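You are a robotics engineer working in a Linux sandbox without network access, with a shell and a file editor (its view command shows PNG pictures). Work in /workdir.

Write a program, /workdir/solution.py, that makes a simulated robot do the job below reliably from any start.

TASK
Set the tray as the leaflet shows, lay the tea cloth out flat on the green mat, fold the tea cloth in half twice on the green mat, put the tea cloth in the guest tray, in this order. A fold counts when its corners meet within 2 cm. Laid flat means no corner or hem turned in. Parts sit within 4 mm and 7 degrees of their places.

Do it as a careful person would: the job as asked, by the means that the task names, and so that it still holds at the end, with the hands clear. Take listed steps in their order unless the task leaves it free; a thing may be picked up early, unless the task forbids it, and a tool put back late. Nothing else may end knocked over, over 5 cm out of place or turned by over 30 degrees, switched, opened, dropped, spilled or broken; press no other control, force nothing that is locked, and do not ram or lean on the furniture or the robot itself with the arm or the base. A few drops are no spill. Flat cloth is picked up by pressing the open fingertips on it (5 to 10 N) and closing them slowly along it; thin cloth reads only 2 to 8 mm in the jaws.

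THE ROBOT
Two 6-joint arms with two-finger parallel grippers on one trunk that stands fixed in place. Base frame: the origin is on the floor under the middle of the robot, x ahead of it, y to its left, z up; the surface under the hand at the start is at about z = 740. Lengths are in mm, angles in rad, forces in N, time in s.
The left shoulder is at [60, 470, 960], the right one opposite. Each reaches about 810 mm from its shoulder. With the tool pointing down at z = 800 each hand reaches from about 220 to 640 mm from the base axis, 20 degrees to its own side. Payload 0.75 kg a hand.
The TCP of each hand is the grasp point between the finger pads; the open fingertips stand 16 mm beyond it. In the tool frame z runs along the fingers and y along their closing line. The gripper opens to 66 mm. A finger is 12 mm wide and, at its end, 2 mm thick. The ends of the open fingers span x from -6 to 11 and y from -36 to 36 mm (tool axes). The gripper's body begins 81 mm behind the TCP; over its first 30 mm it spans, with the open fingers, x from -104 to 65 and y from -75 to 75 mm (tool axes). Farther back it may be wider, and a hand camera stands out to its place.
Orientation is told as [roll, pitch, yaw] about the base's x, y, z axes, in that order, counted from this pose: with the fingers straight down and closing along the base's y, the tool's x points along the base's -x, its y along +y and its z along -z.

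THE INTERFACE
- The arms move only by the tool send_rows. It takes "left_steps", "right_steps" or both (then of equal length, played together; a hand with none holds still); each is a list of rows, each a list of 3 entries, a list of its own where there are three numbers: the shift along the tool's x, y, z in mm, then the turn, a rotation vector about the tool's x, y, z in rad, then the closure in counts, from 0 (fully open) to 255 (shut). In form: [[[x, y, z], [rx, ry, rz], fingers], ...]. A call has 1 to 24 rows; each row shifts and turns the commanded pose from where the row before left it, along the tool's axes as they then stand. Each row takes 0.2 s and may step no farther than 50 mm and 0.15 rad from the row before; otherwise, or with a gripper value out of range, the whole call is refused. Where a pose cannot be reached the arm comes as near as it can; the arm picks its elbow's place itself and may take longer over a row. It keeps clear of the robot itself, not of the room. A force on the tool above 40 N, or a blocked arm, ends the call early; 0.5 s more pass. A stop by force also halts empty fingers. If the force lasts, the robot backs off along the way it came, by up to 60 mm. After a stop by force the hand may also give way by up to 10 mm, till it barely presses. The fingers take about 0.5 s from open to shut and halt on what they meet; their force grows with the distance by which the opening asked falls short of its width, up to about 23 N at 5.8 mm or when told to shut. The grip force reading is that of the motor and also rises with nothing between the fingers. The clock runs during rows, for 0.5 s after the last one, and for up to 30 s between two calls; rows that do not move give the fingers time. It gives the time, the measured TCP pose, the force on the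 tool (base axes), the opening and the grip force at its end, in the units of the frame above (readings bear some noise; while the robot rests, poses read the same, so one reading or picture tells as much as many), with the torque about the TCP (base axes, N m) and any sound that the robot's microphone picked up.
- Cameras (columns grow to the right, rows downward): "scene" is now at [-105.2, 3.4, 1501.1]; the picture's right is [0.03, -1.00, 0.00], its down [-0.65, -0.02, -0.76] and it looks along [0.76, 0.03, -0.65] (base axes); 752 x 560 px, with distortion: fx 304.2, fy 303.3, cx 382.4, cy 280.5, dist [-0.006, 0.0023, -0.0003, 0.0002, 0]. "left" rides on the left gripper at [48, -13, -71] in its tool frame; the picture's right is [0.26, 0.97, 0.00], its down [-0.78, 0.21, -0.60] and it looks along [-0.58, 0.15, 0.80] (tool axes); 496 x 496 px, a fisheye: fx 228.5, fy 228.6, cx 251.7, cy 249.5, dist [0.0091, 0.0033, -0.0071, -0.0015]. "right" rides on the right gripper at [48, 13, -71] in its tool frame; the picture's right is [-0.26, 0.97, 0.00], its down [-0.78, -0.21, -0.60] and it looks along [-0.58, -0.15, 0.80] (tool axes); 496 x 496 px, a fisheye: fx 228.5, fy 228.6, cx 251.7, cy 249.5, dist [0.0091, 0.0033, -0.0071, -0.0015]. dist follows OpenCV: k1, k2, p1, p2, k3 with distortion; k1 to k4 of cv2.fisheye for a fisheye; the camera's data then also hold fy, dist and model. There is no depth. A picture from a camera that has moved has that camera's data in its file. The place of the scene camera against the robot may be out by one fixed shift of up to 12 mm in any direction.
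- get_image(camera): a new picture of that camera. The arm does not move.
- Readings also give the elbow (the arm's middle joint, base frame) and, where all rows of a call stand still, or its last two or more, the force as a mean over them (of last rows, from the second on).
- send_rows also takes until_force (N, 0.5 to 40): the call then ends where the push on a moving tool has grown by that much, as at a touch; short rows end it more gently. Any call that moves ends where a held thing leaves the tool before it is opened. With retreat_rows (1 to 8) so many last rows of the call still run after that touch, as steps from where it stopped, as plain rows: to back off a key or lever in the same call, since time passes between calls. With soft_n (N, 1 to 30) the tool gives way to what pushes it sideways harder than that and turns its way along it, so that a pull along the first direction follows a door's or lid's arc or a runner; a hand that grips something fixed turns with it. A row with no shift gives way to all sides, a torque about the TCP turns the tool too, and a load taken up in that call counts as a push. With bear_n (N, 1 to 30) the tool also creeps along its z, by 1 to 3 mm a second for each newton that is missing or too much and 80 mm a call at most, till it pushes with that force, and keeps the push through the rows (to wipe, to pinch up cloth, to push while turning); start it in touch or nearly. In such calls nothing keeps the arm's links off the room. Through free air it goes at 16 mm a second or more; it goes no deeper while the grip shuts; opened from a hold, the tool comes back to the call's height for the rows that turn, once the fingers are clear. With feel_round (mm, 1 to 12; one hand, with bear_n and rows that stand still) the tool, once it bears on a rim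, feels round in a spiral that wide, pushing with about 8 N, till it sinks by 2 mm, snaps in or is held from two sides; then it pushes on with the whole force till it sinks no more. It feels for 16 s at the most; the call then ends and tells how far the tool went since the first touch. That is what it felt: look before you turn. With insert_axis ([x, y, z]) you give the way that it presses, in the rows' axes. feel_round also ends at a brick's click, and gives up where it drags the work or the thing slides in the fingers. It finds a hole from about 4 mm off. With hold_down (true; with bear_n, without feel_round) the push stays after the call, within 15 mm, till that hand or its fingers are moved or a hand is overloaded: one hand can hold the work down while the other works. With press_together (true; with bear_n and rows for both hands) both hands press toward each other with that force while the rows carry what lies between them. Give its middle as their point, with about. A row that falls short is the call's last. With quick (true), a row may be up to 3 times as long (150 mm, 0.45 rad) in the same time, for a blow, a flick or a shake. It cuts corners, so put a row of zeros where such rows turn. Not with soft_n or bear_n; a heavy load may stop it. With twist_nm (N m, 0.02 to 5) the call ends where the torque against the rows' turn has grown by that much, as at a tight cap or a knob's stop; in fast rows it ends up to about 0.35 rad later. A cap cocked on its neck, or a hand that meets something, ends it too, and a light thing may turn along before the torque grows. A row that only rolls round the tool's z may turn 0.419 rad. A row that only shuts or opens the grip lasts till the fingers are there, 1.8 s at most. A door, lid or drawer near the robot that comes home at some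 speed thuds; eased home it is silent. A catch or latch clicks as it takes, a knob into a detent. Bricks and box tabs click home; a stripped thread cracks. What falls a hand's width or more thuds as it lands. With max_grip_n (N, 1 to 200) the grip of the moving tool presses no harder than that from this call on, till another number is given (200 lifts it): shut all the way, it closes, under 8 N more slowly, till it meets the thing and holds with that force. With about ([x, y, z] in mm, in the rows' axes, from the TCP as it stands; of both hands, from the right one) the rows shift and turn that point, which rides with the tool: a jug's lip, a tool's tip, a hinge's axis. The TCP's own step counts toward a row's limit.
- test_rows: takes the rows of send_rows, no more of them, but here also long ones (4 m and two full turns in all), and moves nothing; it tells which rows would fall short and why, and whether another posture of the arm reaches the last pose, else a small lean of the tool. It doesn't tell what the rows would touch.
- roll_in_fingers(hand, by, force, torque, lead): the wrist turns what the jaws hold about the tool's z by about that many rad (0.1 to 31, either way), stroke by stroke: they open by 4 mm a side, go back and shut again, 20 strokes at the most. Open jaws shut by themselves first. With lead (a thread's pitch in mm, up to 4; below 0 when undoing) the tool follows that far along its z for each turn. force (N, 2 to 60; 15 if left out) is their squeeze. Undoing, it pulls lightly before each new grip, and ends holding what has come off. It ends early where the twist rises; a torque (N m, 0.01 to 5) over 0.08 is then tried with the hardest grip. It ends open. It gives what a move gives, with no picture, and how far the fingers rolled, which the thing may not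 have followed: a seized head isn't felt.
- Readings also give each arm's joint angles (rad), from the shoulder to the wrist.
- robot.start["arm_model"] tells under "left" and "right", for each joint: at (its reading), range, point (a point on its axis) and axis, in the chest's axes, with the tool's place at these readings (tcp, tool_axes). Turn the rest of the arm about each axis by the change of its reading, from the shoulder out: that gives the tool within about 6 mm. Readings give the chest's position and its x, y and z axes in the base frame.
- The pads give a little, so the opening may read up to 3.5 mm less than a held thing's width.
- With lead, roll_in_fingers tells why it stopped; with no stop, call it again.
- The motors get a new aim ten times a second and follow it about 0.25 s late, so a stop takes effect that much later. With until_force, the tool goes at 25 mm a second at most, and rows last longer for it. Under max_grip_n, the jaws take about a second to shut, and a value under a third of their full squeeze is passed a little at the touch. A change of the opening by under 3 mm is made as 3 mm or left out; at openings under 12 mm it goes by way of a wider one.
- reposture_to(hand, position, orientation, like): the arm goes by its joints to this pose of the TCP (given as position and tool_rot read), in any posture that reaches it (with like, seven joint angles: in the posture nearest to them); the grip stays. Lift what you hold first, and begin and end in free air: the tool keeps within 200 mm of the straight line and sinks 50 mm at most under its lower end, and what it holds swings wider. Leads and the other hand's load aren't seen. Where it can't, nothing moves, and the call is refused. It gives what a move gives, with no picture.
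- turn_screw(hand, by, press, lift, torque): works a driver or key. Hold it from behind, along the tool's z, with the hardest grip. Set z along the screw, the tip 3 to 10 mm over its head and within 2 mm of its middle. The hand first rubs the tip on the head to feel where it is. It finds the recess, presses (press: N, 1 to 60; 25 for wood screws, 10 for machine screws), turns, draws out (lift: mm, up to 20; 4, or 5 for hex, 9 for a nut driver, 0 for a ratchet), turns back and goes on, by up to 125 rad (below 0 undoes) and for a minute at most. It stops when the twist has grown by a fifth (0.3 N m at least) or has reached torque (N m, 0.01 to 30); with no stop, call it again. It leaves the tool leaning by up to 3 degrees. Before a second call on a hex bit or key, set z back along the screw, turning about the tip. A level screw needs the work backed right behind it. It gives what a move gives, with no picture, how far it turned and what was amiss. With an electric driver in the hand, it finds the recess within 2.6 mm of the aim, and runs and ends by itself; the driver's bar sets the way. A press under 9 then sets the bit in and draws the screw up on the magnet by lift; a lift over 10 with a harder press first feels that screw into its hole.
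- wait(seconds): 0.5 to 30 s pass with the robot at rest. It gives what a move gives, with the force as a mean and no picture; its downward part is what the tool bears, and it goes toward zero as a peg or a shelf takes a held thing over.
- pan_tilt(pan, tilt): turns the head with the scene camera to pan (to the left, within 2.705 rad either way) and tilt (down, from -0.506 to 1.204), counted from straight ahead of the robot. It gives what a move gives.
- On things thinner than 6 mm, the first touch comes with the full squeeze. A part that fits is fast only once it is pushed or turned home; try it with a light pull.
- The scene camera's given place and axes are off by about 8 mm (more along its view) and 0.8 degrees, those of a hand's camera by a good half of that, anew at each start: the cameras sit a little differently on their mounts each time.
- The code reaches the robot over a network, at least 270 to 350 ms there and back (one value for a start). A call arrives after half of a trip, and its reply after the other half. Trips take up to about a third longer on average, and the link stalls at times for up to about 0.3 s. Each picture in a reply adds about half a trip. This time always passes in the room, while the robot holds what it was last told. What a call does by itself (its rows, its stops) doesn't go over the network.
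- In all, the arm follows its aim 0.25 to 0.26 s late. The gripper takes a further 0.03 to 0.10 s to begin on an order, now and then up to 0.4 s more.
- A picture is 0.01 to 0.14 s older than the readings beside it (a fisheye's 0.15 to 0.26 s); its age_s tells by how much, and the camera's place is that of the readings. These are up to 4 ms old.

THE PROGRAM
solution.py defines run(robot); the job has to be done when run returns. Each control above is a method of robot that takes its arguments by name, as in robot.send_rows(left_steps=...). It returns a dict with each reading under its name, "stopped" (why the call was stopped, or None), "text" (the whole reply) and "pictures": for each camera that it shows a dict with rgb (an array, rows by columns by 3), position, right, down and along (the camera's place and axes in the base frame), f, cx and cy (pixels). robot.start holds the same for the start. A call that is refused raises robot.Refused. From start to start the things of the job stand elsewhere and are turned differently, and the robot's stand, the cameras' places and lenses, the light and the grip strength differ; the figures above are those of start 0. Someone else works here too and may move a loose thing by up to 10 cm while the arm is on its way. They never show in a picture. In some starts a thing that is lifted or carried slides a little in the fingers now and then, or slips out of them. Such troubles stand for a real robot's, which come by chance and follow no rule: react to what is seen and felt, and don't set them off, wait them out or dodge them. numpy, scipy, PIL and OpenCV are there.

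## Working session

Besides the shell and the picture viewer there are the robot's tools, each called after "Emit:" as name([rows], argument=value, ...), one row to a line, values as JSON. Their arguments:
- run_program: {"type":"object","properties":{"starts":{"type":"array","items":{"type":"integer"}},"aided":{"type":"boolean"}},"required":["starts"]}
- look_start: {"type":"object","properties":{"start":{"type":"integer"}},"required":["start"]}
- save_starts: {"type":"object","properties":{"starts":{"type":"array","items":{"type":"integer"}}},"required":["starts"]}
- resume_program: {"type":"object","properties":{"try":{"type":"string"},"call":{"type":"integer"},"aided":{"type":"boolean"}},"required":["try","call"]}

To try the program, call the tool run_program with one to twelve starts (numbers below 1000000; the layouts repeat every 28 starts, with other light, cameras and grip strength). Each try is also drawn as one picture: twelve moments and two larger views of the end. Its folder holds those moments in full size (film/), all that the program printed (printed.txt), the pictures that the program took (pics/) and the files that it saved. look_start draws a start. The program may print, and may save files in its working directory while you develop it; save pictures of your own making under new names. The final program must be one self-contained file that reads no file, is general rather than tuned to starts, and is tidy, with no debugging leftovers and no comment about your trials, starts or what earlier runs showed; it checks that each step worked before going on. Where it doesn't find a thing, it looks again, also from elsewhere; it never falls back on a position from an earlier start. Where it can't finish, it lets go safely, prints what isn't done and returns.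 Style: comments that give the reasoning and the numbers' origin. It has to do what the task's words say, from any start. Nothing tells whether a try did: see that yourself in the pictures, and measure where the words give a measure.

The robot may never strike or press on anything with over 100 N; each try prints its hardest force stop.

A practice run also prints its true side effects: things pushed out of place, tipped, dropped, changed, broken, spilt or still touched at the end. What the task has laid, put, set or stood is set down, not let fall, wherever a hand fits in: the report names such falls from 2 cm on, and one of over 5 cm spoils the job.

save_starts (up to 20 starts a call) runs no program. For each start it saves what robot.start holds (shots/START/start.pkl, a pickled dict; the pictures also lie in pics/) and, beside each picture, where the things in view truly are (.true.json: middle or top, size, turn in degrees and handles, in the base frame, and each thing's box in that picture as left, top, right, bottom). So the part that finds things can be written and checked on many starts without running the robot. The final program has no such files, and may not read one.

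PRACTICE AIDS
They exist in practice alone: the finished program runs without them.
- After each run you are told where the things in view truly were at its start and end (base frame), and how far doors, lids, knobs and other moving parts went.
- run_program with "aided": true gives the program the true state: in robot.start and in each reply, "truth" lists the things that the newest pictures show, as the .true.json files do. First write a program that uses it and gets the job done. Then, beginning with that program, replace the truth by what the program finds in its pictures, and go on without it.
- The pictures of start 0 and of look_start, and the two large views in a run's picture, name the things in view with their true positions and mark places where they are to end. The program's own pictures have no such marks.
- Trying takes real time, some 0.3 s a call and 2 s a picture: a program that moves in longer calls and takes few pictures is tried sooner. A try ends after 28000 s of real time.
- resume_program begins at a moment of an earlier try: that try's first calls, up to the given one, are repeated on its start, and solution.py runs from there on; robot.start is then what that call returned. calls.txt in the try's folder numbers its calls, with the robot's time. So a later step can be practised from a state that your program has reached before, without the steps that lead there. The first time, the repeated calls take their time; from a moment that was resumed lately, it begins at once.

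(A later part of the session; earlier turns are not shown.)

```bash
cd /workdir && cat src/40_arms.py
```

```text
# ------------------------------------------------------------------ motion
# A joint comes to rest short of its aim by its friction, and the shoulder and elbow sag.
# Both were read off joint angles against commands and are added to the aim beforehand.

FRICTION = np.array([2.3, 12.5, 7.0, 2.5, 3.0, 2.5]) * 1e-3     # rad
TAKE_UP = np.array([2.0, 2.0, 5.0, 4.0, 4.0, 4.0]) * 1e-3       # travel over which it is added
STIFFNESS = 2.0                         # N per mm that the aim lies below a surface
FULL_OPEN = 66.0
FAST, STEADY, SLOW = 34.0, 20.0, 8.0    # mm a row
TRUNK_FRONT, TRUNK_SIDE = 183.0, 330.0  # the robot keeps its wrists out of this space
TURN_ARM = 300.0                        # a turn of 1 rad counts as so many mm of path


def sag(hand, q):
    elbow, wrist = (norm((p - SHOULDER[hand])[:2]) for p in forward(hand, q)[2:])
    return np.array([0, 2.3e-5 * (elbow + 1.4 * wrist), 2.7e-5 * (wrist - elbow), 0, 0, 0])


def resampled(rows, at_these, given_at):
    return np.stack([np.interp(at_these, given_at, column) for column in rows.T], 1)


def between(a, b, share):
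    """The pose that share of the way from pose a to pose b."""
    return a[0] + share * (b[0] - a[0]), a[1] @ turn(share * turn_of(a[1].T @ b[1]))


class Arms:
    """Both arms in the calibrated frame. A pose is (fingertips' middle, tool axes)."""

    def __init__(self, robot):
        self.robot = robot
        self.calibration = Calibration(np.zeros(3), np.zeros(3))
        self.q, self.opening, self.force = {}, {}, {}
        self._read(robot.start)
        self.aim = {hand: self.q[hand] - sag(hand, self.q[hand]) for hand in HANDS}
        self.closure = {hand: 0 for hand in HANDS}

    def _read(self, reply):
        self.reply = reply
        for hand in HANDS:
            axes = Rotation.from_euler("xyz", reply[hand + "_tool_rot"]).as_matrix() @ tool_axes(0.0)
            q = inverse(hand, np.array(reply[hand + "_position"], float), axes)
            read = np.array(reply[hand + "_joint angles"])[[0, 1, 3, 4, 5, 6]] * JOINT_SIGN[hand]
            self.q[hand] = q if q is not None and abs(q - read).max() < 0.02 else read
            self.opening[hand] = reply[hand + "_grip_width"]
            self.force[hand] = np.array(reply.get(hand + "_mean force", reply[hand + "_contact_force"]))

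    def pose(self, hand, q=None):
        position, axes = self.calibration.tool(hand, self.q[hand] if q is None else q)
        return position + axes @ TIP, axes

    def joints(self, hand, pose):
        return self.calibration.joints(hand, pose[0] - pose[1] @ TIP, pose[1])

    def look(self, camera):
        view = View(camera, self.robot.get_image(camera=camera)["pictures"][camera])
        view.opening = self.opening.get(camera)
        view.image *= self.calibration.gain.get(camera, 1)
        return self.calibration.place(view)

    def _send(self, aims, **options):
        """Play joint aims, one a row and hand. Returns whether a force that was asked for stopped it."""
        count = len(next(iter(aims.values())))
        size, first = int(np.ceil(count / np.ceil(count / 24))), 0
        held = {hand: self.opening[hand] for hand in aims if self.holds(hand) and aims[hand][-1][1] == 255}
        while first < count:
            chunks = {hand: series[first:first + size] for hand, series in aims.items()}
            try:
                reply = self.robot.send_rows(**{hand + "_steps": self._rows(hand, chunks[hand]) for hand in aims}, **options)
            except self.robot.Refused as refusal:
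                raise Trouble("a move was refused: %s" % refusal) from None
            self._read(reply)
            for hand in aims:
                self.aim[hand], self.closure[hand] = chunks[hand][-1]
            stopped = reply["stopped"]
            if stopped:
                for hand in aims:       # a stop sets the command to the measured pose
                    self.aim[hand] = self.q[hand].copy()
                if "as was asked" in stopped:
                    return True
                # Cloth that only brushes a pad counts as a thing that got lost, too.
                if "left the tool" not in stopped or any(self.opening[hand] < max(0.6, width - 12) for hand, width in held.items()):
                    raise Trouble("a move was " + stopped.split(";")[0])
                first += max(int(re.search(r"row (\d+)", stopped)[1]) - 2, 1)
                continue
            short = re.findall(r"short by ([\d.]+) mm", reply["text"])
            if short:
                for hand in aims:       # the command now lies where the arm got to
                    self.aim[hand] = self.q[hand] - sag(hand, self.q[hand])
                if max(map(float, short)) > 12:
                    raise Trouble("an arm fell short of its aim")
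            first += size
        return False

    def _rows(self, hand, aims):
        poses = [forward(hand, aim)[:2] for aim in [self.aim[hand]] + [aim for aim, _ in aims]]
        return [[((b[0] - a[0]) @ a[1]).round(3).tolist(), turn_of(a[1].T @ b[1]).round(5).tolist(), int(closure)]
                for a, b, (_, closure) in zip(poses, poses[1:], aims)]

    def holds(self, hand):
        return self.closure[hand] == 255 and self.opening[hand] > 0.6

    def _track(self, hand, poses, lengths, shares):
        """Joint angles now and at those shares of a chain of straight lines from the present pose."""
        chain = [self.pose(hand)] + poses
        ends = np.r_[0, np.cumsum(lengths)]
        track = [self.q[hand]]
        for s in shares * ends[-1]:
            i = min(np.searchsorted(ends, s, "right"), len(poses)) - 1
            track.append(self.joints(hand, between(chain[i], chain[i + 1], (s - ends[i]) / lengths[i])))
        if track[-1] is None:
            raise Trouble("the %s hand can't reach %s" % (hand, poses[-1][0].round()))
        # Where the line leaves the arm's range, the joints go straight across the gap.
        known = [i for i, q in enumerate(track) if q is not None]
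        return resampled(np.array([track[i] for i in known]), np.arange(len(track)), known)

    def _parts(self, hand, track, spin):
        """Into how many rows each step of a track has to be cut. A wrist that has to spin round
        swings the hand off its line, so it may do so only when empty and high up."""
        poses = [forward(hand, q)[:2] for q in track]
        jumps = abs(np.diff(track, axis=0)).max(1)
        if not spin and any(jump > 1.2 and (self.holds(hand) or pose[0][2] < 880) for jump, pose in zip(jumps, poses)):
            raise Trouble("a wrist would have to spin round on the way")
        return np.ceil([max(norm(b[0] - a[0]) / 41, norm(turn_of(a[1].T @ b[1])) / 0.125, jump / (0.1 if jump > 1.2 else 0.4), 1)
                        for a, b, jump in zip(poses, poses[1:], jumps)])

    def _lengths(self, hand, poses):
        chain = [self.pose(hand)] + poses
        return [max(norm(b[0] - a[0]), TURN_ARM * norm(turn_of(a[1].T @ b[1])), 1e-3)
                for a, b in zip(chain, chain[1:])]

    def move(self, paths, speed=FAST, opening=None, free=True, spin=False, **options):
        """Move hands through poses: paths is {hand: pose or list of poses}. Paths with equally
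        many poses keep step. opening is one width, or two between which it changes on the way.
        free says that the hands end clear of everything."""
        paths = {hand: path if isinstance(path, list) else [path] for hand, path in paths.items()}
        lengths = {hand: self._lengths(hand, path) for hand, path in paths.items()}
        if len({len(path) for path in paths.values()}) == 1:
            lengths = dict.fromkeys(paths, np.max(list(lengths.values()), 0))
        length = max(sum(legs) for legs in lengths.values())
        # Ease in and out, so that nothing swings and the joints end on their friction's edge.
        pace = np.ones(int(np.ceil(length / speed)))
        if length > 8:
            pace = np.r_[0.5, pace[1:], 0.55, 0.25]
        shares = np.cumsum(pace) / pace.sum()
        tracks = {hand: self._track(hand, path, lengths[hand], shares) for hand, path in paths.items()}
        rows = np.r_[0, np.cumsum(np.max([self._parts(hand, track, spin) for hand, track in tracks.items()], 0))]
        shares = np.interp(np.arange(rows[-1]) + 1, rows, np.r_[0, shares])
        tracks = {hand: resampled(track, np.arange(rows[-1]) + 1, rows) for hand, track in tracks.items()}
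        aims, leans = {}, {}
        for hand, track in tracks.items():
            closures = [self.closure[hand] if opening is None else
                        self.counts(np.interp(share, (0, 1), np.broadcast_to(opening, 2))) for share in shares]
            before = self.q[hand]
            lean = np.clip((self.aim[hand] + sag(hand, before) - before) / FRICTION, -1, 1)
            aims[hand], sure = [], np.zeros(6)
            for q, closure in zip(track, closures):
                lean = np.clip(lean + (q - before) / TAKE_UP, -1, 1)
                sure = np.where((q - before) * lean >= 0, sure + abs(q - before), 0)
                aims[hand].append((q - sag(hand, q) + lean * FRICTION, closure))
                before = q
            leans[hand] = lean, sure > 2 * TAKE_UP
        gaps = [hands_apart([self.pose(hand, tracks[hand][i] if hand in tracks else None) for hand in HANDS])
                for i in range(len(shares))]
        if min(gaps) < min(-4.0, gaps[0] - 1):      # the model is some 15 mm too fat
            raise Crowded()
        stopped = self._send(aims, **options)
        if free and not stopped:
            # What a joint still lacks is a steady error of the aim; later moves make up for it.
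            for hand, (lean, moved) in leans.items():
                resting = self.q[hand] - sag(hand, self.q[hand]) + lean * FRICTION
                self.aim[hand] = np.where(moved, resting, self.aim[hand])
        return stopped

    def centre(self, targets, offset=np.zeros(3), within=0.7):
        """Bring the fingertips, or a point at that offset from them in the tool's axes, over
        {hand: (x, y)}. Only the arm's foot and the wrist turn: they have little friction."""
        def spot(hand, q):
            position, axes = self.calibration.tool(hand, q)
            return (position + axes @ (TIP + offset))[:2]

        for _ in range(4):
            aims = {}
            for hand, target in targets.items():
                here = spot(hand, self.q[hand])
                if norm(target[:2] - here) > within:
                    joints = np.eye(6)[[0, 4]]
                    levers = np.array([spot(hand, self.q[hand] + 1e-3 * j) - here for j in joints]) / 1e-3
                    change = np.linalg.solve(levers.T, target[:2] - here) @ joints
                    aims[hand] = [(self.aim[hand] + np.clip(1.1 * change, -0.03, 0.03), self.closure[hand])]
            if not aims:
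                break
            self._send(aims)

    @staticmethod
    def counts(opening):
        return int(round(255 * (1 - np.clip(opening / FULL_OPEN, 0, 1))))

    def grip(self, hands, openings, **options):
        """Rows that stand still and take the fingers through these openings (mm)."""
        self._send({hand: [(self.aim[hand], self.counts(w)) for w in openings] for hand in hands}, **options)

    def glide(self, hands, openings):
        """The same at an even 0.2 s a row: a slight roll to and fro keeps rows from waiting."""
        roll = np.array([0, 0, 0, 0, 0, 0.002])
        aims = {hand: self.aim[hand] for hand in hands}
        self._send({hand: [(aims[hand] + i % 2 * roll, self.counts(w)) for i, w in enumerate(openings)] for hand in hands})

    def press(self, hands, force):
        """With the fingertips on something, shift their aim until they push with about that force.
        Returns how far each aim was raised."""
        raised = dict.fromkeys(hands, 0.0)
        for _ in range(5):
            aims = {}
            for hand in hands:
                step = np.clip((self.force[hand][2] - force) / STIFFNESS, -4, 3)
                position, axes = forward(hand, self.aim[hand])[:2]
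                aim = inverse(hand, position + step * UP, axes)
                if abs(step) > 1.2 and aim is not None:
                    aims[hand] = [(aim, self.closure[hand])]
                    raised[hand] += step
            if not aims:
                break
            self._send(aims)
        return raised

    def reaches(self, hand, pose):
        """Whether the pose leaves every joint room for corrections."""
        q = self.joints(hand, pose)
        if q is None or (q < JOINT_LOW + 0.09).any() or (q > JOINT_HIGH - 0.06).any():
            return False
        wrist = forward(hand, q)[3]
        return wrist[0] > TRUNK_FRONT or abs(wrist[1]) > TRUNK_SIDE

    def swung(self, hand, point, axes, least=0.0, most=1.3):
        """A pose at point: these axes with the fingers swung away from the shoulder (close by,
        toward it) just as far as the reach needs. None if there is none."""
        outward = bearing(point - SHOULDER[hand])
        for tilt in sorted(np.arange(least - 0.6, most + 1e-6, 0.03), key=lambda tilt: abs(tilt - least)):
            pose = np.array(point, float), turn(tilt * np.array([np.sin(outward), -np.cos(outward), 0])) @ axes
            if self.reaches(hand, pose):
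                return pose
        return None

    def reaching(self, hand, point, yaw=None, least=0.0, most=1.0):
        """The same from upright fingers."""
        yaw = bearing(point - SHOULDER[hand]) if yaw is None else yaw
        return self.swung(hand, point, tool_axes(yaw), least, most)

    def shift(self, hands, ways, speed):
        """Move hands through the offsets ways(tool axes) from where they are, as far as they reach."""
        paths = {}
        for hand in hands:
            point, axes = self.pose(hand)
            path = [self.swung(hand, point + way, axes) for way in ways(axes)]
            if any(path):
                paths[hand] = [pose for pose in path if pose]
        if paths:
            self.move(paths, speed)

    def parked(self, hand):
        """Beside the table's middle, where the hand hides nothing from the scene camera."""
        return np.array([290.0, 640.0 * SIDE[hand], 985.0]), tool_axes(0.0)

    def park(self, hands=HANDS):
        paths = {}
        for hand in hands:
            position, axes = self.pose(hand)
            # Up first: at 900 the fingertips clear all that stands on the table.
            rise = self.swung(hand, at(position, 900.0), axes) if position[2] < 880 else None
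            paths[hand] = ([rise] if rise else []) + [self.parked(hand)]
        # Hands that are in each other's way go one by one; where rising would meet, straight out.
        for order in ([hands], [hands[:1], hands[1:]], [hands[1:], hands[:1]]):
            for first in (0, -1):
                try:
                    for group in filter(None, order):
                        self.move({hand: paths[hand][first:] for hand in group}, spin=True)
                    return
                except Crowded:
                    pass
        raise Crowded()


def calibrate(arms):
    """Find mat and tray, and fit the errors of arms and cameras."""
    arms.park()
    for pan, tilt in ((0.0, 0.85), (0.0, 0.7), (0.25, 0.95), (-0.25, 0.95)):
        arms.robot.pan_tilt(pan=pan, tilt=tilt)
        arms.robot.wait(seconds=0.5)
        scene = arms.look("scene")
        mat, tray = find_mat_and_tray(scene)
        if mat is not None and tray is not None:
            break
    else:
        raise Trouble("the green mat or the guest tray was not found")
    calibration = arms.calibration = Calibration(mat, tray)
    views = {"scene": [scene], "left": [], "right": []}
    # Each hand looks at the edges from places and turns that move every joint. Entries:
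    # x from the mat's middle, y from it toward the hand's side, height, yaw inward, tilt.
    near_mat = [(-160, 40, 980, 0.2, 0.0), (-60, 20, 900, 0.9, 0.4), (-150, 0, 890, -0.1, 0.0)]
    aside = [(-130, 290, 960, 0.5, 0.0), (0, 270, 900, 0.8, 0.0), (-140, 250, 900, 0.0, 0.35)]
    for first in HANDS:
        for stations in zip(near_mat, aside):
            poses = {}
            for hand in HANDS:
                x, y, z, yaw, tilt = stations[hand != first]
                point = at(mat[:2] + [x, y * SIDE[hand]], z)
                point[0] = np.clip(point[0], 280, 430)      # short of the leaflet
                poses[hand] = arms.reaching(hand, point, -yaw * SIDE[hand], tilt)
            arms.move({hand: pose for hand, pose in poses.items() if pose})
            arms.grip(HANDS, [FULL_OPEN])
            for hand in HANDS:
                views[hand].append(arms.look(hand))
    for series in views.values():
        calibration.balance(series)
        for view in series:
            calibration.add(view, ["mat", "tray"] + ["fingers"] * (view.name in HANDS))
    fitted = calibration.solve()
    for hand in HANDS:
        if fitted.get((hand, "mat"), 0) < 200 or fitted.get((hand, "fingers"), 0) < 100:
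            raise Trouble("the %s hand's camera could not be calibrated" % hand)
    return fitted
```

```bash
cd /workdir && cat src/10_geometry.py src/50_room.py && cat t21.py && cat b.sh devhead.py exp/e68.py exp/e62.py
```

```text
import re
from contextlib import suppress
from itertools import product

import cv2
import numpy as np
from scipy.optimize import least_squares
from scipy.spatial.transform import Rotation

HANDS = ("left", "right")
SIDE = {"left": 1.0, "right": -1.0}
UP = np.array([0.0, 0.0, 1.0])
TABLE = 740.0                       # top of the table and of the mat


class Trouble(Exception):
    """A step could not be done; the text says which."""


class Crowded(Trouble):
    def __init__(self):
        super().__init__("the hands would touch each other")


# ---------------------------------------------------------------- geometry

def unit(v):
    v = np.asarray(v, float)
    return v / (np.linalg.norm(v, axis=-1, keepdims=True) + 1e-12)


def norm(v):
    return np.linalg.norm(v, axis=-1)


def at(xy, z):
    """The point(s) xy at height z."""
    xy = np.asarray(xy, float)[..., :2]
    return np.concatenate([xy, np.broadcast_to(np.asarray(z, float), xy.shape[:-1])[..., None]], -1)


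def heading(angle):
    return np.stack([np.cos(angle), np.sin(angle)], -1)


def bearing(v):
    return np.arctan2(v[..., 1], v[..., 0])


def wrap(angle, period=2 * np.pi):
    return (angle + period / 2) % period - period / 2


def turn(vector):
    return cv2.Rodrigues(np.asarray(vector, float))[0]


def turn_of(matrix):
    return Rotation.from_matrix(matrix).as_rotvec()


def about_z(a):
    c, s = np.cos(a), np.sin(a)
    return np.array([[c, -s, 0], [s, c, 0], [0, 0, 1.0]])


def about_y(a):
    c, s = np.cos(a), np.sin(a)
    return np.array([[c, 0, s], [0, 1.0, 0], [-s, 0, c]])


def tool_axes(yaw, tilt=0.0, toward=None):
    """Tool axes: fingers down, the hand camera looking along yaw, then the fingers
    swung by tilt toward the bearing `toward` (yaw itself if left out)."""
    toward = yaw if toward is None else toward
    swing = turn(tilt * np.array([np.sin(toward), -np.cos(toward), 0.0]))
    return swing @ about_z(yaw) @ np.diag([-1.0, 1.0, -1.0])


def yaw_of(axes):
    return bearing(axes[:, 1]) - np.pi / 2


def left_of(v):
    return np.stack([-v[..., 1], v[..., 0]], -1)


def rectangle(place, size):
    """Corners, counter-clockwise from the near right, of a rectangle at (x, y, yaw)."""
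    signs = np.array([[-1, -1], [1, -1], [1, 1], [-1, 1]]) * np.asarray(size) / 2
    return place[:2] + signs @ about_z(place[2])[:2, :2].T


def local(place, points):
    """Points in the axes of a thing at (x, y, yaw)."""
    return (np.asarray(points, float)[..., :2] - place[:2]) @ about_z(place[2])[:2, :2]


def world(place, points):
    return np.asarray(points, float) @ about_z(place[2])[:2, :2].T + place[:2]


# -------------------------------------------------------------- kinematics
# Lengths are those of robot.start["arm_model"] with all joints at zero. The
# reading's third joint is fixed and left out; the left arm's roll joints count
# the other way round.

SHOULDER = {"left": np.array([60.0, 470.0, 960.0]), "right": np.array([60.0, -470.0, 960.0])}
JOINT_SIGN = {"left": np.array([-1.0, 1, 1, -1, 1, -1]), "right": np.ones(6)}
UPPER_ARM = np.array([59.6, 0.0, 300.0])
FOREARM = 300.0
HAND = 199.7
# The joints' ranges less a margin; the elbow and the wrist also stay clear of straight.
JOINT_LOW = np.array([-2.9, -1.7, 0.47, -2.9, 0.2, -2.9])
JOINT_HIGH = np.array([2.9, 1.17, 3.0, 2.9, 2.1, 2.9])


def forward(hand, q):
    """TCP, tool axes, elbow and wrist at joint angles q."""
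    upper = about_z(q[0]) @ about_y(q[1])
    fore = upper @ about_y(q[2])
    axes = fore @ about_z(q[3]) @ about_y(q[4]) @ about_z(q[5])
    elbow = SHOULDER[hand] + upper @ UPPER_ARM
    wrist = elbow + FOREARM * fore[:, 2]
    return wrist + HAND * axes[:, 2], axes, elbow, wrist


def inverse(hand, position, axes):
    """Elbow-up joint angles for a pose, or None beyond the arm's length."""
    w = position - HAND * axes[:, 2] - SHOULDER[hand]
    a, kink = norm(UPPER_ARM), np.arctan2(UPPER_ARM[0], UPPER_ARM[2])
    cosine = (w @ w - a * a - FOREARM ** 2) / (2 * a * FOREARM)
    if abs(cosine) > 1:
        return None
    bend = np.arccos(cosine)
    q0 = np.arctan2(w[1], w[0])
    q1 = (np.arctan2(norm(w[:2]), w[2]) - kink
          - np.arctan2(FOREARM * np.sin(bend), a + FOREARM * cosine))
    q2 = bend + kink
    m = (about_z(q0) @ about_y(q1 + q2)).T @ axes
    return np.array([q0, q1, q2, np.arctan2(m[1, 2], m[0, 2]),
                     np.arccos(np.clip(m[2, 2], -1, 1)), np.arctan2(m[2, 1], -m[2, 0])])


def camera_mount(hand):
    """Nominal place and axes (right, down, along) of a hand camera in its tool frame."""
    s = SIDE[hand]
    along = unit([-0.5767, 0.1528 * s, 0.8025])
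    right = np.array([0.256 * s, 0.9667, 0.0])
    right = unit(right - along * (right @ along))
    return np.array([48.0, -12.7 * s, -70.7]), np.stack([right, np.cross(along, right), along], 1)


MOUNT = {hand: camera_mount(hand) for hand in HANDS}



# --------------------------------------------------------------- obstacles

BASKET_SIZE = np.array([184.0, 204.0])
BASKET_ROUNDING = 25.0
BASKET_TOP = TABLE + 30.0
BASKET_FLOOR = TABLE + 5.0
LEAFLET_TOP = TABLE + 270.0
SPARE = {"basket": 6.0}     # known from the scene camera alone, and light enough to be swept away


# The gripper as boxes in its tool frame, from its silhouettes: the fingers' rails, the block
# on its stalk, the camera, the motor with the wrist.
HAND_BOXES = np.array([[[-38, -77, -112], [30, 77, -64]], [[-116, -30, -138], [-30, 30, -94]],
                       [[28, -28, -112], [66, 28, -55]], [[-42, -42, -235], [46, 42, -110]]]) - TIP
HAND_BODY = np.concatenate([np.stack(np.meshgrid(*(np.linspace(a, b, 2 + int((b - a) / 24)) for a, b in box.T)), -1)
                           .reshape(-1, 3) for box in HAND_BOXES])


def hand_points(opening):
    """Points all over a hand in its tool axes, counted from the fingertips' middle. A finger
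    widens from 12 x 2 mm at its end to about 44 x 42 mm at the body."""
    fingers = [[x - TIP[0], s * (opening / 2 + y), -back] for back in (0, 8, 16, 26, 38, 52, 68, 84)
               for x in (max(-1.5 - 0.38 * back, -22), 3.5, min(8.5 + 0.2 * back, 22))
               for y in (0, 2 + back / 2) for s in (-1, 1)]
    return np.concatenate([HAND_BODY, fingers])


def hands_apart(poses):
    """The gap between the two grippers at these poses."""
    if norm(poses[0][0] - poses[1][0]) > 450:
        return 100.0
    gaps = []
    for (position, axes), (other, other_axes) in (poses, poses[::-1]):
        points = ((position + hand_points(50.0) @ axes.T - other) @ other_axes)[:, None]
        beyond = np.maximum(HAND_BOXES[:, 0] - points, points - HAND_BOXES[:, 1])
        gaps.append((norm(np.maximum(beyond, 0)) + np.minimum(beyond.max(-1), 0)).min())
    return min(*gaps, 100.0)


def beyond_box(points, size, rounding):
    """How far points lie outside a rectangle with rounded corners whose middle is the origin."""
    beyond = abs(points) - size / 2 + rounding
    return norm(np.maximum(beyond, 0)) + np.minimum(beyond.max(-1), 0) - rounding


class Room:
    """What stands on the table, each thing as an upright box with rounded corners."""

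    def __init__(self):
        self.things = {}
        self.put("deck", (-130, 0, 0), (600, 1600), 845.0)     # the robot's own, as the hand cameras show it

    def put(self, name, place, size, top, rounding=0.0):
        self.things[name] = np.array(place, float), np.array(size), top, rounding

    def beside(self, name, points):
        """How far points lie outside a thing, seen from above."""
        if name not in self.things:
            return np.full(np.shape(points)[:-1], np.inf)
        place, size, _, rounding = self.things[name]
        return beyond_box(local(place, points), size, rounding)

    def distance(self, points, skip=()):
        """The least gap between any of the points and any thing."""
        return min((np.maximum(self.beside(name, points) - SPARE.get(name, 0), points[..., 2] - thing[2]).min()
                    for name, thing in self.things.items() if name not in skip), default=np.inf)

    def clearance(self, pose, opening, skip=()):
        """The gap that a hand leaves to the things, and its body to the table."""
        points = pose[0] + hand_points(opening) @ pose[1].T
        return min(self.distance(points, skip), points[:len(HAND_BODY), 2].min() - TABLE)

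    def lift(self, points, skip=()):
        """How far points have to rise to pass 10 mm over all that lies within 12 mm of them."""
        return max(np.where(self.beside(name, points) < 12 + SPARE.get(name, 0), thing[2] + 10 - points[:, 2], 0).max()
                   for name, thing in self.things.items() if name not in skip)

    def find_basket(self, scene, tray):
        """Where a box of its size takes in most bamboo and least table. Cloth counts for nothing:
        it may hide the rim, and what it leaves in doubt stays as it was last seen."""
        plan = Plan(scene, (480, 150), (560, 1000), BASKET_TOP - 6, 2.0)    # its near wall shows as well
        elsewhere = (abs(local(tray, plan.grid)) < TRAY_SIZE / 2 + 30).all(-1) | (self.beside("leaflet", plan.grid) < 0)
        for table in plan.blobs(opened(is_table(plan.image), 5), 20000)[:1]:
            # The floor has bamboo's colour, too.
            elsewhere |= (plan.grid[..., 1] > table[:, 1].max()) | (plan.grid[..., 0] < table[:, 0].min())
        bamboo = opened(is_bamboo(plan.image) & ~elsewhere, 2)
        votes = np.float32(bamboo) - (is_table(plan.image) | is_mat(plan.image) | elsewhere)
        patch = plan.scale * np.moveaxis(np.mgrid[-68:69, -68:69], 0, -1)
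        fits = []
        for yaw in np.arange(0, np.pi, np.pi / 90):
            box = beyond_box(local(np.r_[0, 0, yaw], patch), BASKET_SIZE, BASKET_ROUNDING) < 0
            scores = cv2.filter2D(votes, -1, np.float32(box), borderType=cv2.BORDER_CONSTANT)
            if "basket" in self.things:
                last = self.things["basket"][0]
                scores -= np.minimum(8 * norm(plan.grid - last[:2]) + 600 * abs(wrap(yaw - last[2], np.pi)), 300)
            fits.append((scores.max(), np.r_[plan.grid.reshape(-1, 2)[scores.argmax()], yaw]))
        score, place = max(fits, key=lambda fit: fit[0])
        if score > 300:
            self.put("basket", place, BASKET_SIZE, BASKET_TOP, BASKET_ROUNDING)

    def find_leaflet(self, scene, mat):
        """The leaflet leans back from its foot, which is the near border of the big pale patch."""
        plan = Plan(scene, mat[:2] + [290, 0], (320, 900), TABLE, 2.0)
        for outline in plan.blobs(opened(is_pale(plan.image), 3), 15000)[:1]:
            ys = np.unique(outline[:, 1])
            xs = np.array([outline[outline[:, 1] == y, 0].min() for y in ys])
            half = len(ys) // 2
            slope = np.median((xs[half:2 * half] - xs[:half]) / (ys[half:2 * half] - ys[:half]))
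            foot = np.median(xs - slope * ys)
            ends = np.percentile(ys[abs(xs - slope * ys - foot) < 12], [0, 100])
            place = np.array([foot + slope * ends.mean(), ends.mean(), -np.arctan(slope)])
            self.put("leaflet", np.r_[world(place, [90, 0]), place[2]], (180, np.ptp(ends) + 10), LEAFLET_TOP)
from tools import *
import dev,pickle
S=dev.ns(); np.set_printoptions(precision=2,suppress=True,linewidth=200)
def arms_at(run,i):
    L=load(run); sn=pickle.load(open(f'runs/{run}snap.pkl','rb')); k=max(j for j in sn if j<=i); d,v,extra=pickle.loads(sn[k])
    a=S.Arms.__new__(S.Arms); a.__dict__.update(d); a.calibration=S.Calibration(v['mat'],v['tray']); a.calibration.value=v
    j=i
    while 'left_position' not in L[j][2]: j-=1
    a._read(L[j][2]); room=S.Room(); room.things.update({k:(p,2*(s+r) if run<'090' else s,t,r) for k,(p,s,t,r) in extra['things'].items()}); return a,room
if __name__=='__main__':
  for run,i,away in (('084_start18/',89,True),('084_start18/',173,True),('084_start21/',86,True)):
    a,room=arms_at(run,i); J=S.Cloth(a,room); pair=S.Pair(a,room,{h:a.pose(h) for h in S.HANDS},upright=True)
    print(run,i,pair.start,[round(S.yaw_of(pair.axes[h]),2) for h in S.HANDS],J.mat)
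    orig=pair.paths
    def paths(st,leans=0.0):
        for k,(x,y,z,angle,span) in enumerate(st):
            swing=S.about_z(angle-pair.start[3])
            poses=[a.swung(h,S.at([x,y]+S.SIDE[h]*span/2*S.heading(angle),z),swing@pair.axes[h]) for h in S.HANDS]
            if not all(poses): print('  unreachable',k,st[k],[bool(p) for p in poses]); return None
            g=S.hands_apart(poses); c=min(room.clearance(p,0.) for p in poses)
            if g<6 or c<3: print('  tight',k,st[k],g,c); return None
        return 1
    pair.paths=paths; J.hanging_route(pair,away,True)
#!/bin/bash
# b.sh eNN 'PARAMS' snaps...
e=$1; p=$2; shift 2; cat exp/common2.py exp/$e.py > /tmp/e.py; ./go.sh /tmp/e.py "$p" "$@" 2>&1 | tail -3; python3 -m pyflakes solution.py 2>/dev/null | grep -i undefined

# ---- dev harness
import pickle as _pk, sys as _sys, time as _time, traceback as _tb, base64 as _b64
np.set_printoptions(precision=1,suppress=True,linewidth=220)
LOG=[]; _OUT=[]
def P(*a):
    _OUT.append('[%d] '%(len(LOG)-1+OFFSET[0])+' '.join(('%.2f'%x if isinstance(x,float) else str(x)) for x in a))
OFFSET=[0]
class Rec:
    def __init__(s,robot): s._r=robot; s.start=robot.start; s.Refused=robot.Refused; LOG.append(('start',None,robot.start))
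    def __getattr__(s,n):
        def f(**k):
            r=getattr(s._r,n)(**k); LOG.append((n,k,r))
            if r.get('stopped'): P('STOP',r['stopped'][:110])
            for l in r['text'].split('\n'):
                if 'reach' in l or 'sound' in l or 'short' in l: P('TEXT',l[:160])
            return r
        return f
def truth(name,arms=None):
    for n,k,r in LOG[::-1]:
        for t in r.get('truth') or []:
            if t['name']==name: return t
def tomine(arms,p):
    m=np.array(truth('green mat')['top'],float); p=np.array(p,float)
    return at(world(arms.calibration.value['mat'],p[...,:2]-m[:2]),p[...,2])
SNAP={}
def snap(arms,**extra):
    d={k:v for k,v in arms.__dict__.items() if k not in('robot','reply','calibration')}
    SNAP[len(LOG)-1+OFFSET[0]]=_pk.dumps((d,arms.calibration.value,dict(extra,gain=arms.calibration.gain))); P('SNAP')
def restore(robot,blob):
    d,v,extra=_pk.loads(_b64.b64decode(blob)); a=Arms.__new__(Arms); a.__dict__.update(d); a.robot=robot
    a.calibration=Calibration(v['mat'],v['tray']); a.calibration.value=v; a.calibration.gain=extra.get('gain',{}); return a,extra
def harness(f):
    def go(robot):
        t=_time.time()
        try: f(Rec(robot))
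        except Exception: P(_tb.format_exc())
        finally:
            P('real',_time.time()-t); open('out.txt','w').write('\n'.join(_OUT)+'\n'); _pk.dump(LOG,open('log.pkl','wb')); _pk.dump(SNAP,open('snap.pkl','wb'))
    return go
def cl(A,tag=''):
    A.look('scene'); t=truth('tea cloth'); P('CLOTH',tag,np.array(t['own_corners']).astype(int).tolist(),t['lies_open'],t['top_z'],{k:v for k,v in t.items() if k not in('name','centre','corners','top_z','own_corners','lies_open')}); return tomine(A,t['own_corners'])
def err(A,h,pose,tag=''): p,R=A.pose(h); P(tag,h,'err',p-pose[0],np.degrees(turn_of(R@pose[1].T)),'F',A.force[h],'w',A.opening[h],A.reply[h+'_grasp_force'],A.reply['time'])

def resume(robot):
    "the snapshot whose left joints are those of robot.start"
    st=robot.start
    if 'left_position' not in st: st=robot.wait(seconds=0.5); OFFSET[1:]=[1]
    a=Arms.__new__(Arms); a.q={}; a.opening={}; a.force={}; a._read(st)
    k=min(BLOBS,key=lambda k:abs(np.array(BLOBS[k][1])-a.q['left']).max()); OFFSET[0]=BLOBS[k][0]; P('RESUME',k)
    A,extra=restore(robot,BLOBS[k][2]); A._read(st); return A,extra
def sides_of(c): c=np.array(c,float)[:,:2]; return norm(c-np.roll(c,-1,0)).round().astype(int).tolist()
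def gaps():
    c=np.array(truth('tea cloth')['own_corners'],float); d=[norm(c[i,:2]-c[j,:2]) for i,j in ((0,1),(3,2),(0,3),(1,2),(0,2),(1,3))]
    return np.round(d).astype(int).tolist()
def traced(name):
    def f(self,*a,**k):
        P('>',name,*[x for x in a if isinstance(x,(bool,str,Trouble,np.bool_))],*[{h:c.tip.round().tolist() for h,c in x.items()} for x in a if isinstance(x,dict) and isinstance(list(x.values())[0],Corner)])
        self.last=name; return getattr(Cloth,name)(self,*a,**k)
    return f
class Dev(Cloth):
    last='in'; stop=False
    def survey(J):
        s=Cloth.survey(J); t=truth('tea cloth'); LOG[-1][1]['survey']=J.last[:6]; c=s.square()
        P('SURVEY',J.last,'t',int(J.arms.reply['time']),'area %.2f'%(s.area/9e4),'lack %.1f'%J.lack_of(s,c) if c else 'box %d %d'%tuple(s.size),t['lies_open'],t['top_z'],np.array(t['own_corners']).astype(int).tolist(),gaps()); snap(J.arms,things=J.room.things)
        if J.arms.reply['time']>globals().get('LIMIT',1e9): raise TimeoutError
        return s
    def bear_down(J,poses,force):
        r=Cloth.bear_down(J,poses,force); A=J.arms
        if J.last[:6] in('first_','second','into_t','out_of'):
            P('press',*[(h[0],'x %.1f y %.1f z %.1f roll %.1f tilt %.0f F %.0f up %.0f'%(*((A.pose(h)[0]-p)@R)[:2],(A.pose(h)[0]-p)[2],np.degrees(A.pose(h)[1][2,1]),np.degrees(np.arccos(-R[2,2])),A.force[h][2],r[h])) for h,(p,R) in poses.items()])
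        return r
    def pinch(J,poses,opening,*a,**k):
        if J.last[:6]=='first_':
            C=tomine(J.arms,truth('tea cloth')['own_corners']); P('aim off',[round(float((C[np.argsort(norm(C-p))[:2]].mean(0)-p)@R[:,1]),1) for p,R in poses.values()])
        r=Cloth.pinch(J,poses,opening,*a,**k); P('pinched',[J.arms.opening[h] for h in poses]); return r
    def strip(J,shape):
        J.measured=None; r=Cloth.strip(J,shape); P('strip',r,J.measured)
        if r is None and J.last in('stroke','first_fold','recover') and J.stop: raise TimeoutError
        return r
    def packet(J,shape):
        J.measured=None; r=Cloth.packet(J,shape); P('packet',r,J.measured,'in tray',local(J.tray,shape.outline).min(0)-COMPARTMENT,local(J.tray,shape.outline).max(0)-COMPARTMENT)
        if r is None or J.last=='into_tray' and not J.in_tray(shape): raise TimeoutError
        return r
    def make_room(J,shape):
        w=J.free_width(); r=Cloth.make_room(J,shape)
        if r: P('> make_room',w,J.room.things['basket'][0]); J.last='room'
        return r
    def pinch_edges(J,poses,inward,th):
        A=J.arms; C=tomine(A,truth('tea cloth')['own_corners']); P('edge aim',[(h[0],((C[np.argsort(norm(C-p))[:2]]-p)@R)[:,:2].round().tolist()) for h,(p,R) in poses.items()])
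        r=Cloth.pinch_edges(J,poses,inward,th); C=st(A,'pinched'); h=list(poses)[0]; p,R=A.pose(h); k=np.argsort(norm(C-p))[:2]; P('in hand',((C[k]-p)@R).round().tolist())
        for h in poses: A.look(h); LOG[-1][1]['survey']='edge'
        return r
    def see_foot(J,goal):
        r=Cloth.see_foot(J,goal); LOG[-1][1]['survey']=LOG[-2][1]['survey']='foot'; J.arms.look('scene'); C=tomine(J.arms,truth('tea cloth')['own_corners']); P('foot goal',goal,'seen',r,'%.2f'%r[2],'true',C.round().astype(int).tolist(),gaps()[:4]); return r
    def stroke(J,lines):
        last=J.last; J.last='stroke'; r=Cloth.stroke(J,lines)
        if r: P('> stroke',{h:(np.round(p[0]).tolist(),np.round(p[-1]-p[0]).tolist()) for h,p in lines.items()})
        return r
    def slip_off(J,hands):
        if J.last[:6]!='first_':
            st(J.arms,'down')
            for h in hands: J.arms.look(h); LOG[-1][1]['survey']='down'
        Cloth.slip_off(J,hands)
for n in ('recover','out_of_basket','draw_out','hang_and_lay','turn_strip','first_fold','second_fold','into_tray'): setattr(Dev,n,traced(n))
def job(A,extra={}):
    room=Room(); room.things.update({k:(p,2*(s+r) if OLD else s,t,r) for k,(p,s,t,r) in extra.get('things',{}).items()}); room.put('tray',A.calibration.value['tray'],TRAY_SIZE,TRAY_TOP); return Dev(A,room)
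OLD=False
print=P
def st(A,tag,pics=False):
    A.look('scene'); LOG[-1][1]['survey']=tag; t=truth('tea cloth'); c=tomine(A,t['own_corners']); ps=[A.pose(h)[0] for h in HANDS]
    P(tag,'tips',np.round(ps).astype(int).tolist(),'w',[A.opening[h] for h in HANDS],'C',c.round().astype(int).tolist(),gaps()[:4],t['top_z'])
    if pics: A.look('left'); A.look('right')
    return c

@harness
def run(robot):
    A,extra=resume(robot); J=job(A,extra); s=J.survey(); place=J.strip(s)
    for _ in range(3):
        goal=J.turned_place(); P('goal',goal)
        if norm(rectangle(place,STRIP)-rectangle(goal,STRIP)).max()<30: break
        J.turn_strip(place,goal); place=J.strip(J.survey())
    J.second_fold(place); s=J.survey(); P(Cloth.packet(J,s),J.measured)

@harness
def run(robot):
    lay=layout(robot); A=Arms(robot); calibrate(A); P('layout',lay,'t',A.reply['time'])
    if lay in (0,3,10,11,15,23):
        J=setting(A); J.set_tray(); A.park(); A.look('scene')
        P('DONE',A.reply['time'],{p.name:((tp(A,p.name)[0]-J.seat_of(p)[0]).round(1).tolist(),tp(A,p.name)[1]) for p in PARTS}); return
    J=job(A); t=A.calibration.value['tray']
    J.room.put('mug',np.r_[world(t,[103,-50]),0],(60,60),860.,30.); J.room.put('bowl',np.r_[world(t,[103,50]),0],(60,60),780.,30.)
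    J.fold_and_stow(); P('DONE',gaps(),local(J.tray,J.survey().place)-COMPARTMENT)
```

```bash
cd /workdir && time python3 dry.py '(14,9,2,23)'; cat exp/common2.py
```

```text
14 [465. -70.] 400 [('a wrist would have to spin round on the way', ['second_fold:2302', 'scoop:2249', 'come_over:1644', 'move:660', '_parts:636'])]
9 [465.  30.] 394 [('a wrist would have to spin round on the way', ['second_fold:2302', 'scoop:2249', 'come_over:1644', 'move:660', '_parts:636'])]
def tc(A,tag,pics=()):
    A.look('scene'); LOG[-1][1]['survey']=tag; t=truth('tea cloth'); C=tomine(A,t['own_corners'])
    P(tag,[A.pose(h)[0].round().astype(int).tolist() for h in HANDS],[A.opening[h] for h in HANDS],C.round().astype(int).tolist(),gaps()[:4],t['top_z'])
    for h in pics: A.look(h)
    return C
def scoop_axes(yaw,tilt):
    "fingers swung toward yaw, closing in that plane; camera on the right of yaw... "
    return tool_axes(yaw-np.pi/2,tilt,yaw)
def scoop_pose(xy,z,yaw,tilt,w):
    R=scoop_axes(yaw,tilt); up=R[:,1]*np.sign(R[2,1]); return at(xy,z)+up*w/2,R
def tp(A,name):
    t=truth(name); c=tomine(A,t['centre']); c[2]=t['foot_top_z'][0]; return c,t['tilt'],t['foot_top_z'][1]
def ptraced(name):
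    def f(self,*a,**k):
        P('>',name,'t',int(self.arms.reply['time']),*[x.name if isinstance(x,Part) else x for x in a if isinstance(x,(str,Part,Trouble))])
        if self.arms.reply['time']>globals().get('LIMIT',1e9): raise TimeoutError
        return getattr(Setting,name)(self,*a,**k)
    return f
_measure=Part.measure
def measure(part,view,spot,rise=1.0,lean=0.02):
    r=_measure(part,view,spot,rise,lean); LOG[-1][1]['survey']=part.name; LOG[-1][1]['guess']=spot; LOG[-1][1]['mode']=(rise,lean); c,tilt,top=tp(ARMS[0],part.name); c[2]=(c[2]+top-part.height)/2
    P('measure',part.name,(rise,lean),'true',c,'tilt',tilt,'guess',spot-c,'seen',r and (r[0]-c,round(np.degrees(r[1]))),part.inliers)
    if FALLBACK and norm(c-spot)<20 and (r is None or (norm(r[0]-c)>(5 if rise>1 else 4) or lean>.1)): return c,np.radians(tilt)
    return r
FALLBACK=True
Part.measure=measure; ARMS=[]
class DevS(Setting):
    def survey(J,part):
        Setting.survey(J,part); P('survey',{p.name:((s-tp(J.arms,p.name)[0]).round().tolist(),tp(J.arms,p.name)[1]) for p,s in J.spots.items()}); snap(J.arms,things=J.room.things,spots={p.name:s for p,s in J.spots.items()},done=[p.name for p in J.done])
    def check_grip(J,hand,part):
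        A=J.arms; A.look(hand); p,R=A.pose(hand); c,tilt,top=tp(A,part.name); P('grip',hand,A.opening[hand],'tilt %.2f'%np.arccos(-R[2,2]),'in hand',(c-p)@R,'part',c,tilt); Setting.check_grip(J,hand,part)
    def release(J,hand,part,spot):
        A=J.arms; A.look(hand); c,tilt,top=tp(A,part.name); P('release',hand,'F',A.force[hand],'off',c-spot,tilt,top); Setting.release(J,hand,part,spot)
for n in ('recover','relay','seat','take','carry'): setattr(DevS,n,ptraced(n))
def setting(A,extra={}):
    ARMS[:]=[A]; room=Room(); room.put('tray',A.calibration.value['tray'],TRAY_SIZE,TRAY_TOP); room.things.update(extra.get('things',{})); J=DevS(A,room); byname={p.name:p for p in PARTS}
    J.spots={byname[n]:s for n,s in extra.get('spots',{}).items()}; J.done=[byname[n] for n in extra.get('done',[])]; return J
def layout(robot):
    c=[t for t in robot.start['truth'] if t['name']=='bamboo basket']
    return min(BASKETS,key=lambda k:norm(np.array(BASKETS[k])-c[0]['centre'][:2])) if c else 7
BASKETS={0:(418,321),1:(386,236),2:(368,294),3:(369,230),4:(385,255),5:(374,207),6:(383,272),8:(382,160),9:(378,328),10:(401,279),11:(394,220),12:(373,202),13:(379,234),14:(394,307),15:(348,253),16:(390,286),17:(387,272),18:(399,380),19:(368,185),20:(394,311),21:(380,235),22:(363,362),23:(356,79),24:(383,172),25:(348,158),26:(367,235),27:(422,222)}
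  File "/workdir/dry.py", line 42, in <module>
    try: a.closure=dict.fromkeys(S.HANDS,0); a.park(); f(); a.park()
                                                       ~^^
  File "/workdir/dry.py", line 34, in f1
    def f1(): flat=np.r_[J.mat[0],(low+high)/2,0]; see(flat,(300,300)); J.first_fold(fake(flat,(300,300)))
                                                                        ~~~~~~~~~~~~^^^^^^^^^^^^^^^^^^^^^^
  File "sol", line 2167, in first_fold
TypeError: 'NoneType' object is not subscriptable

real	0m3.737s
user	0m3.714s
sys	0m0.153s
```

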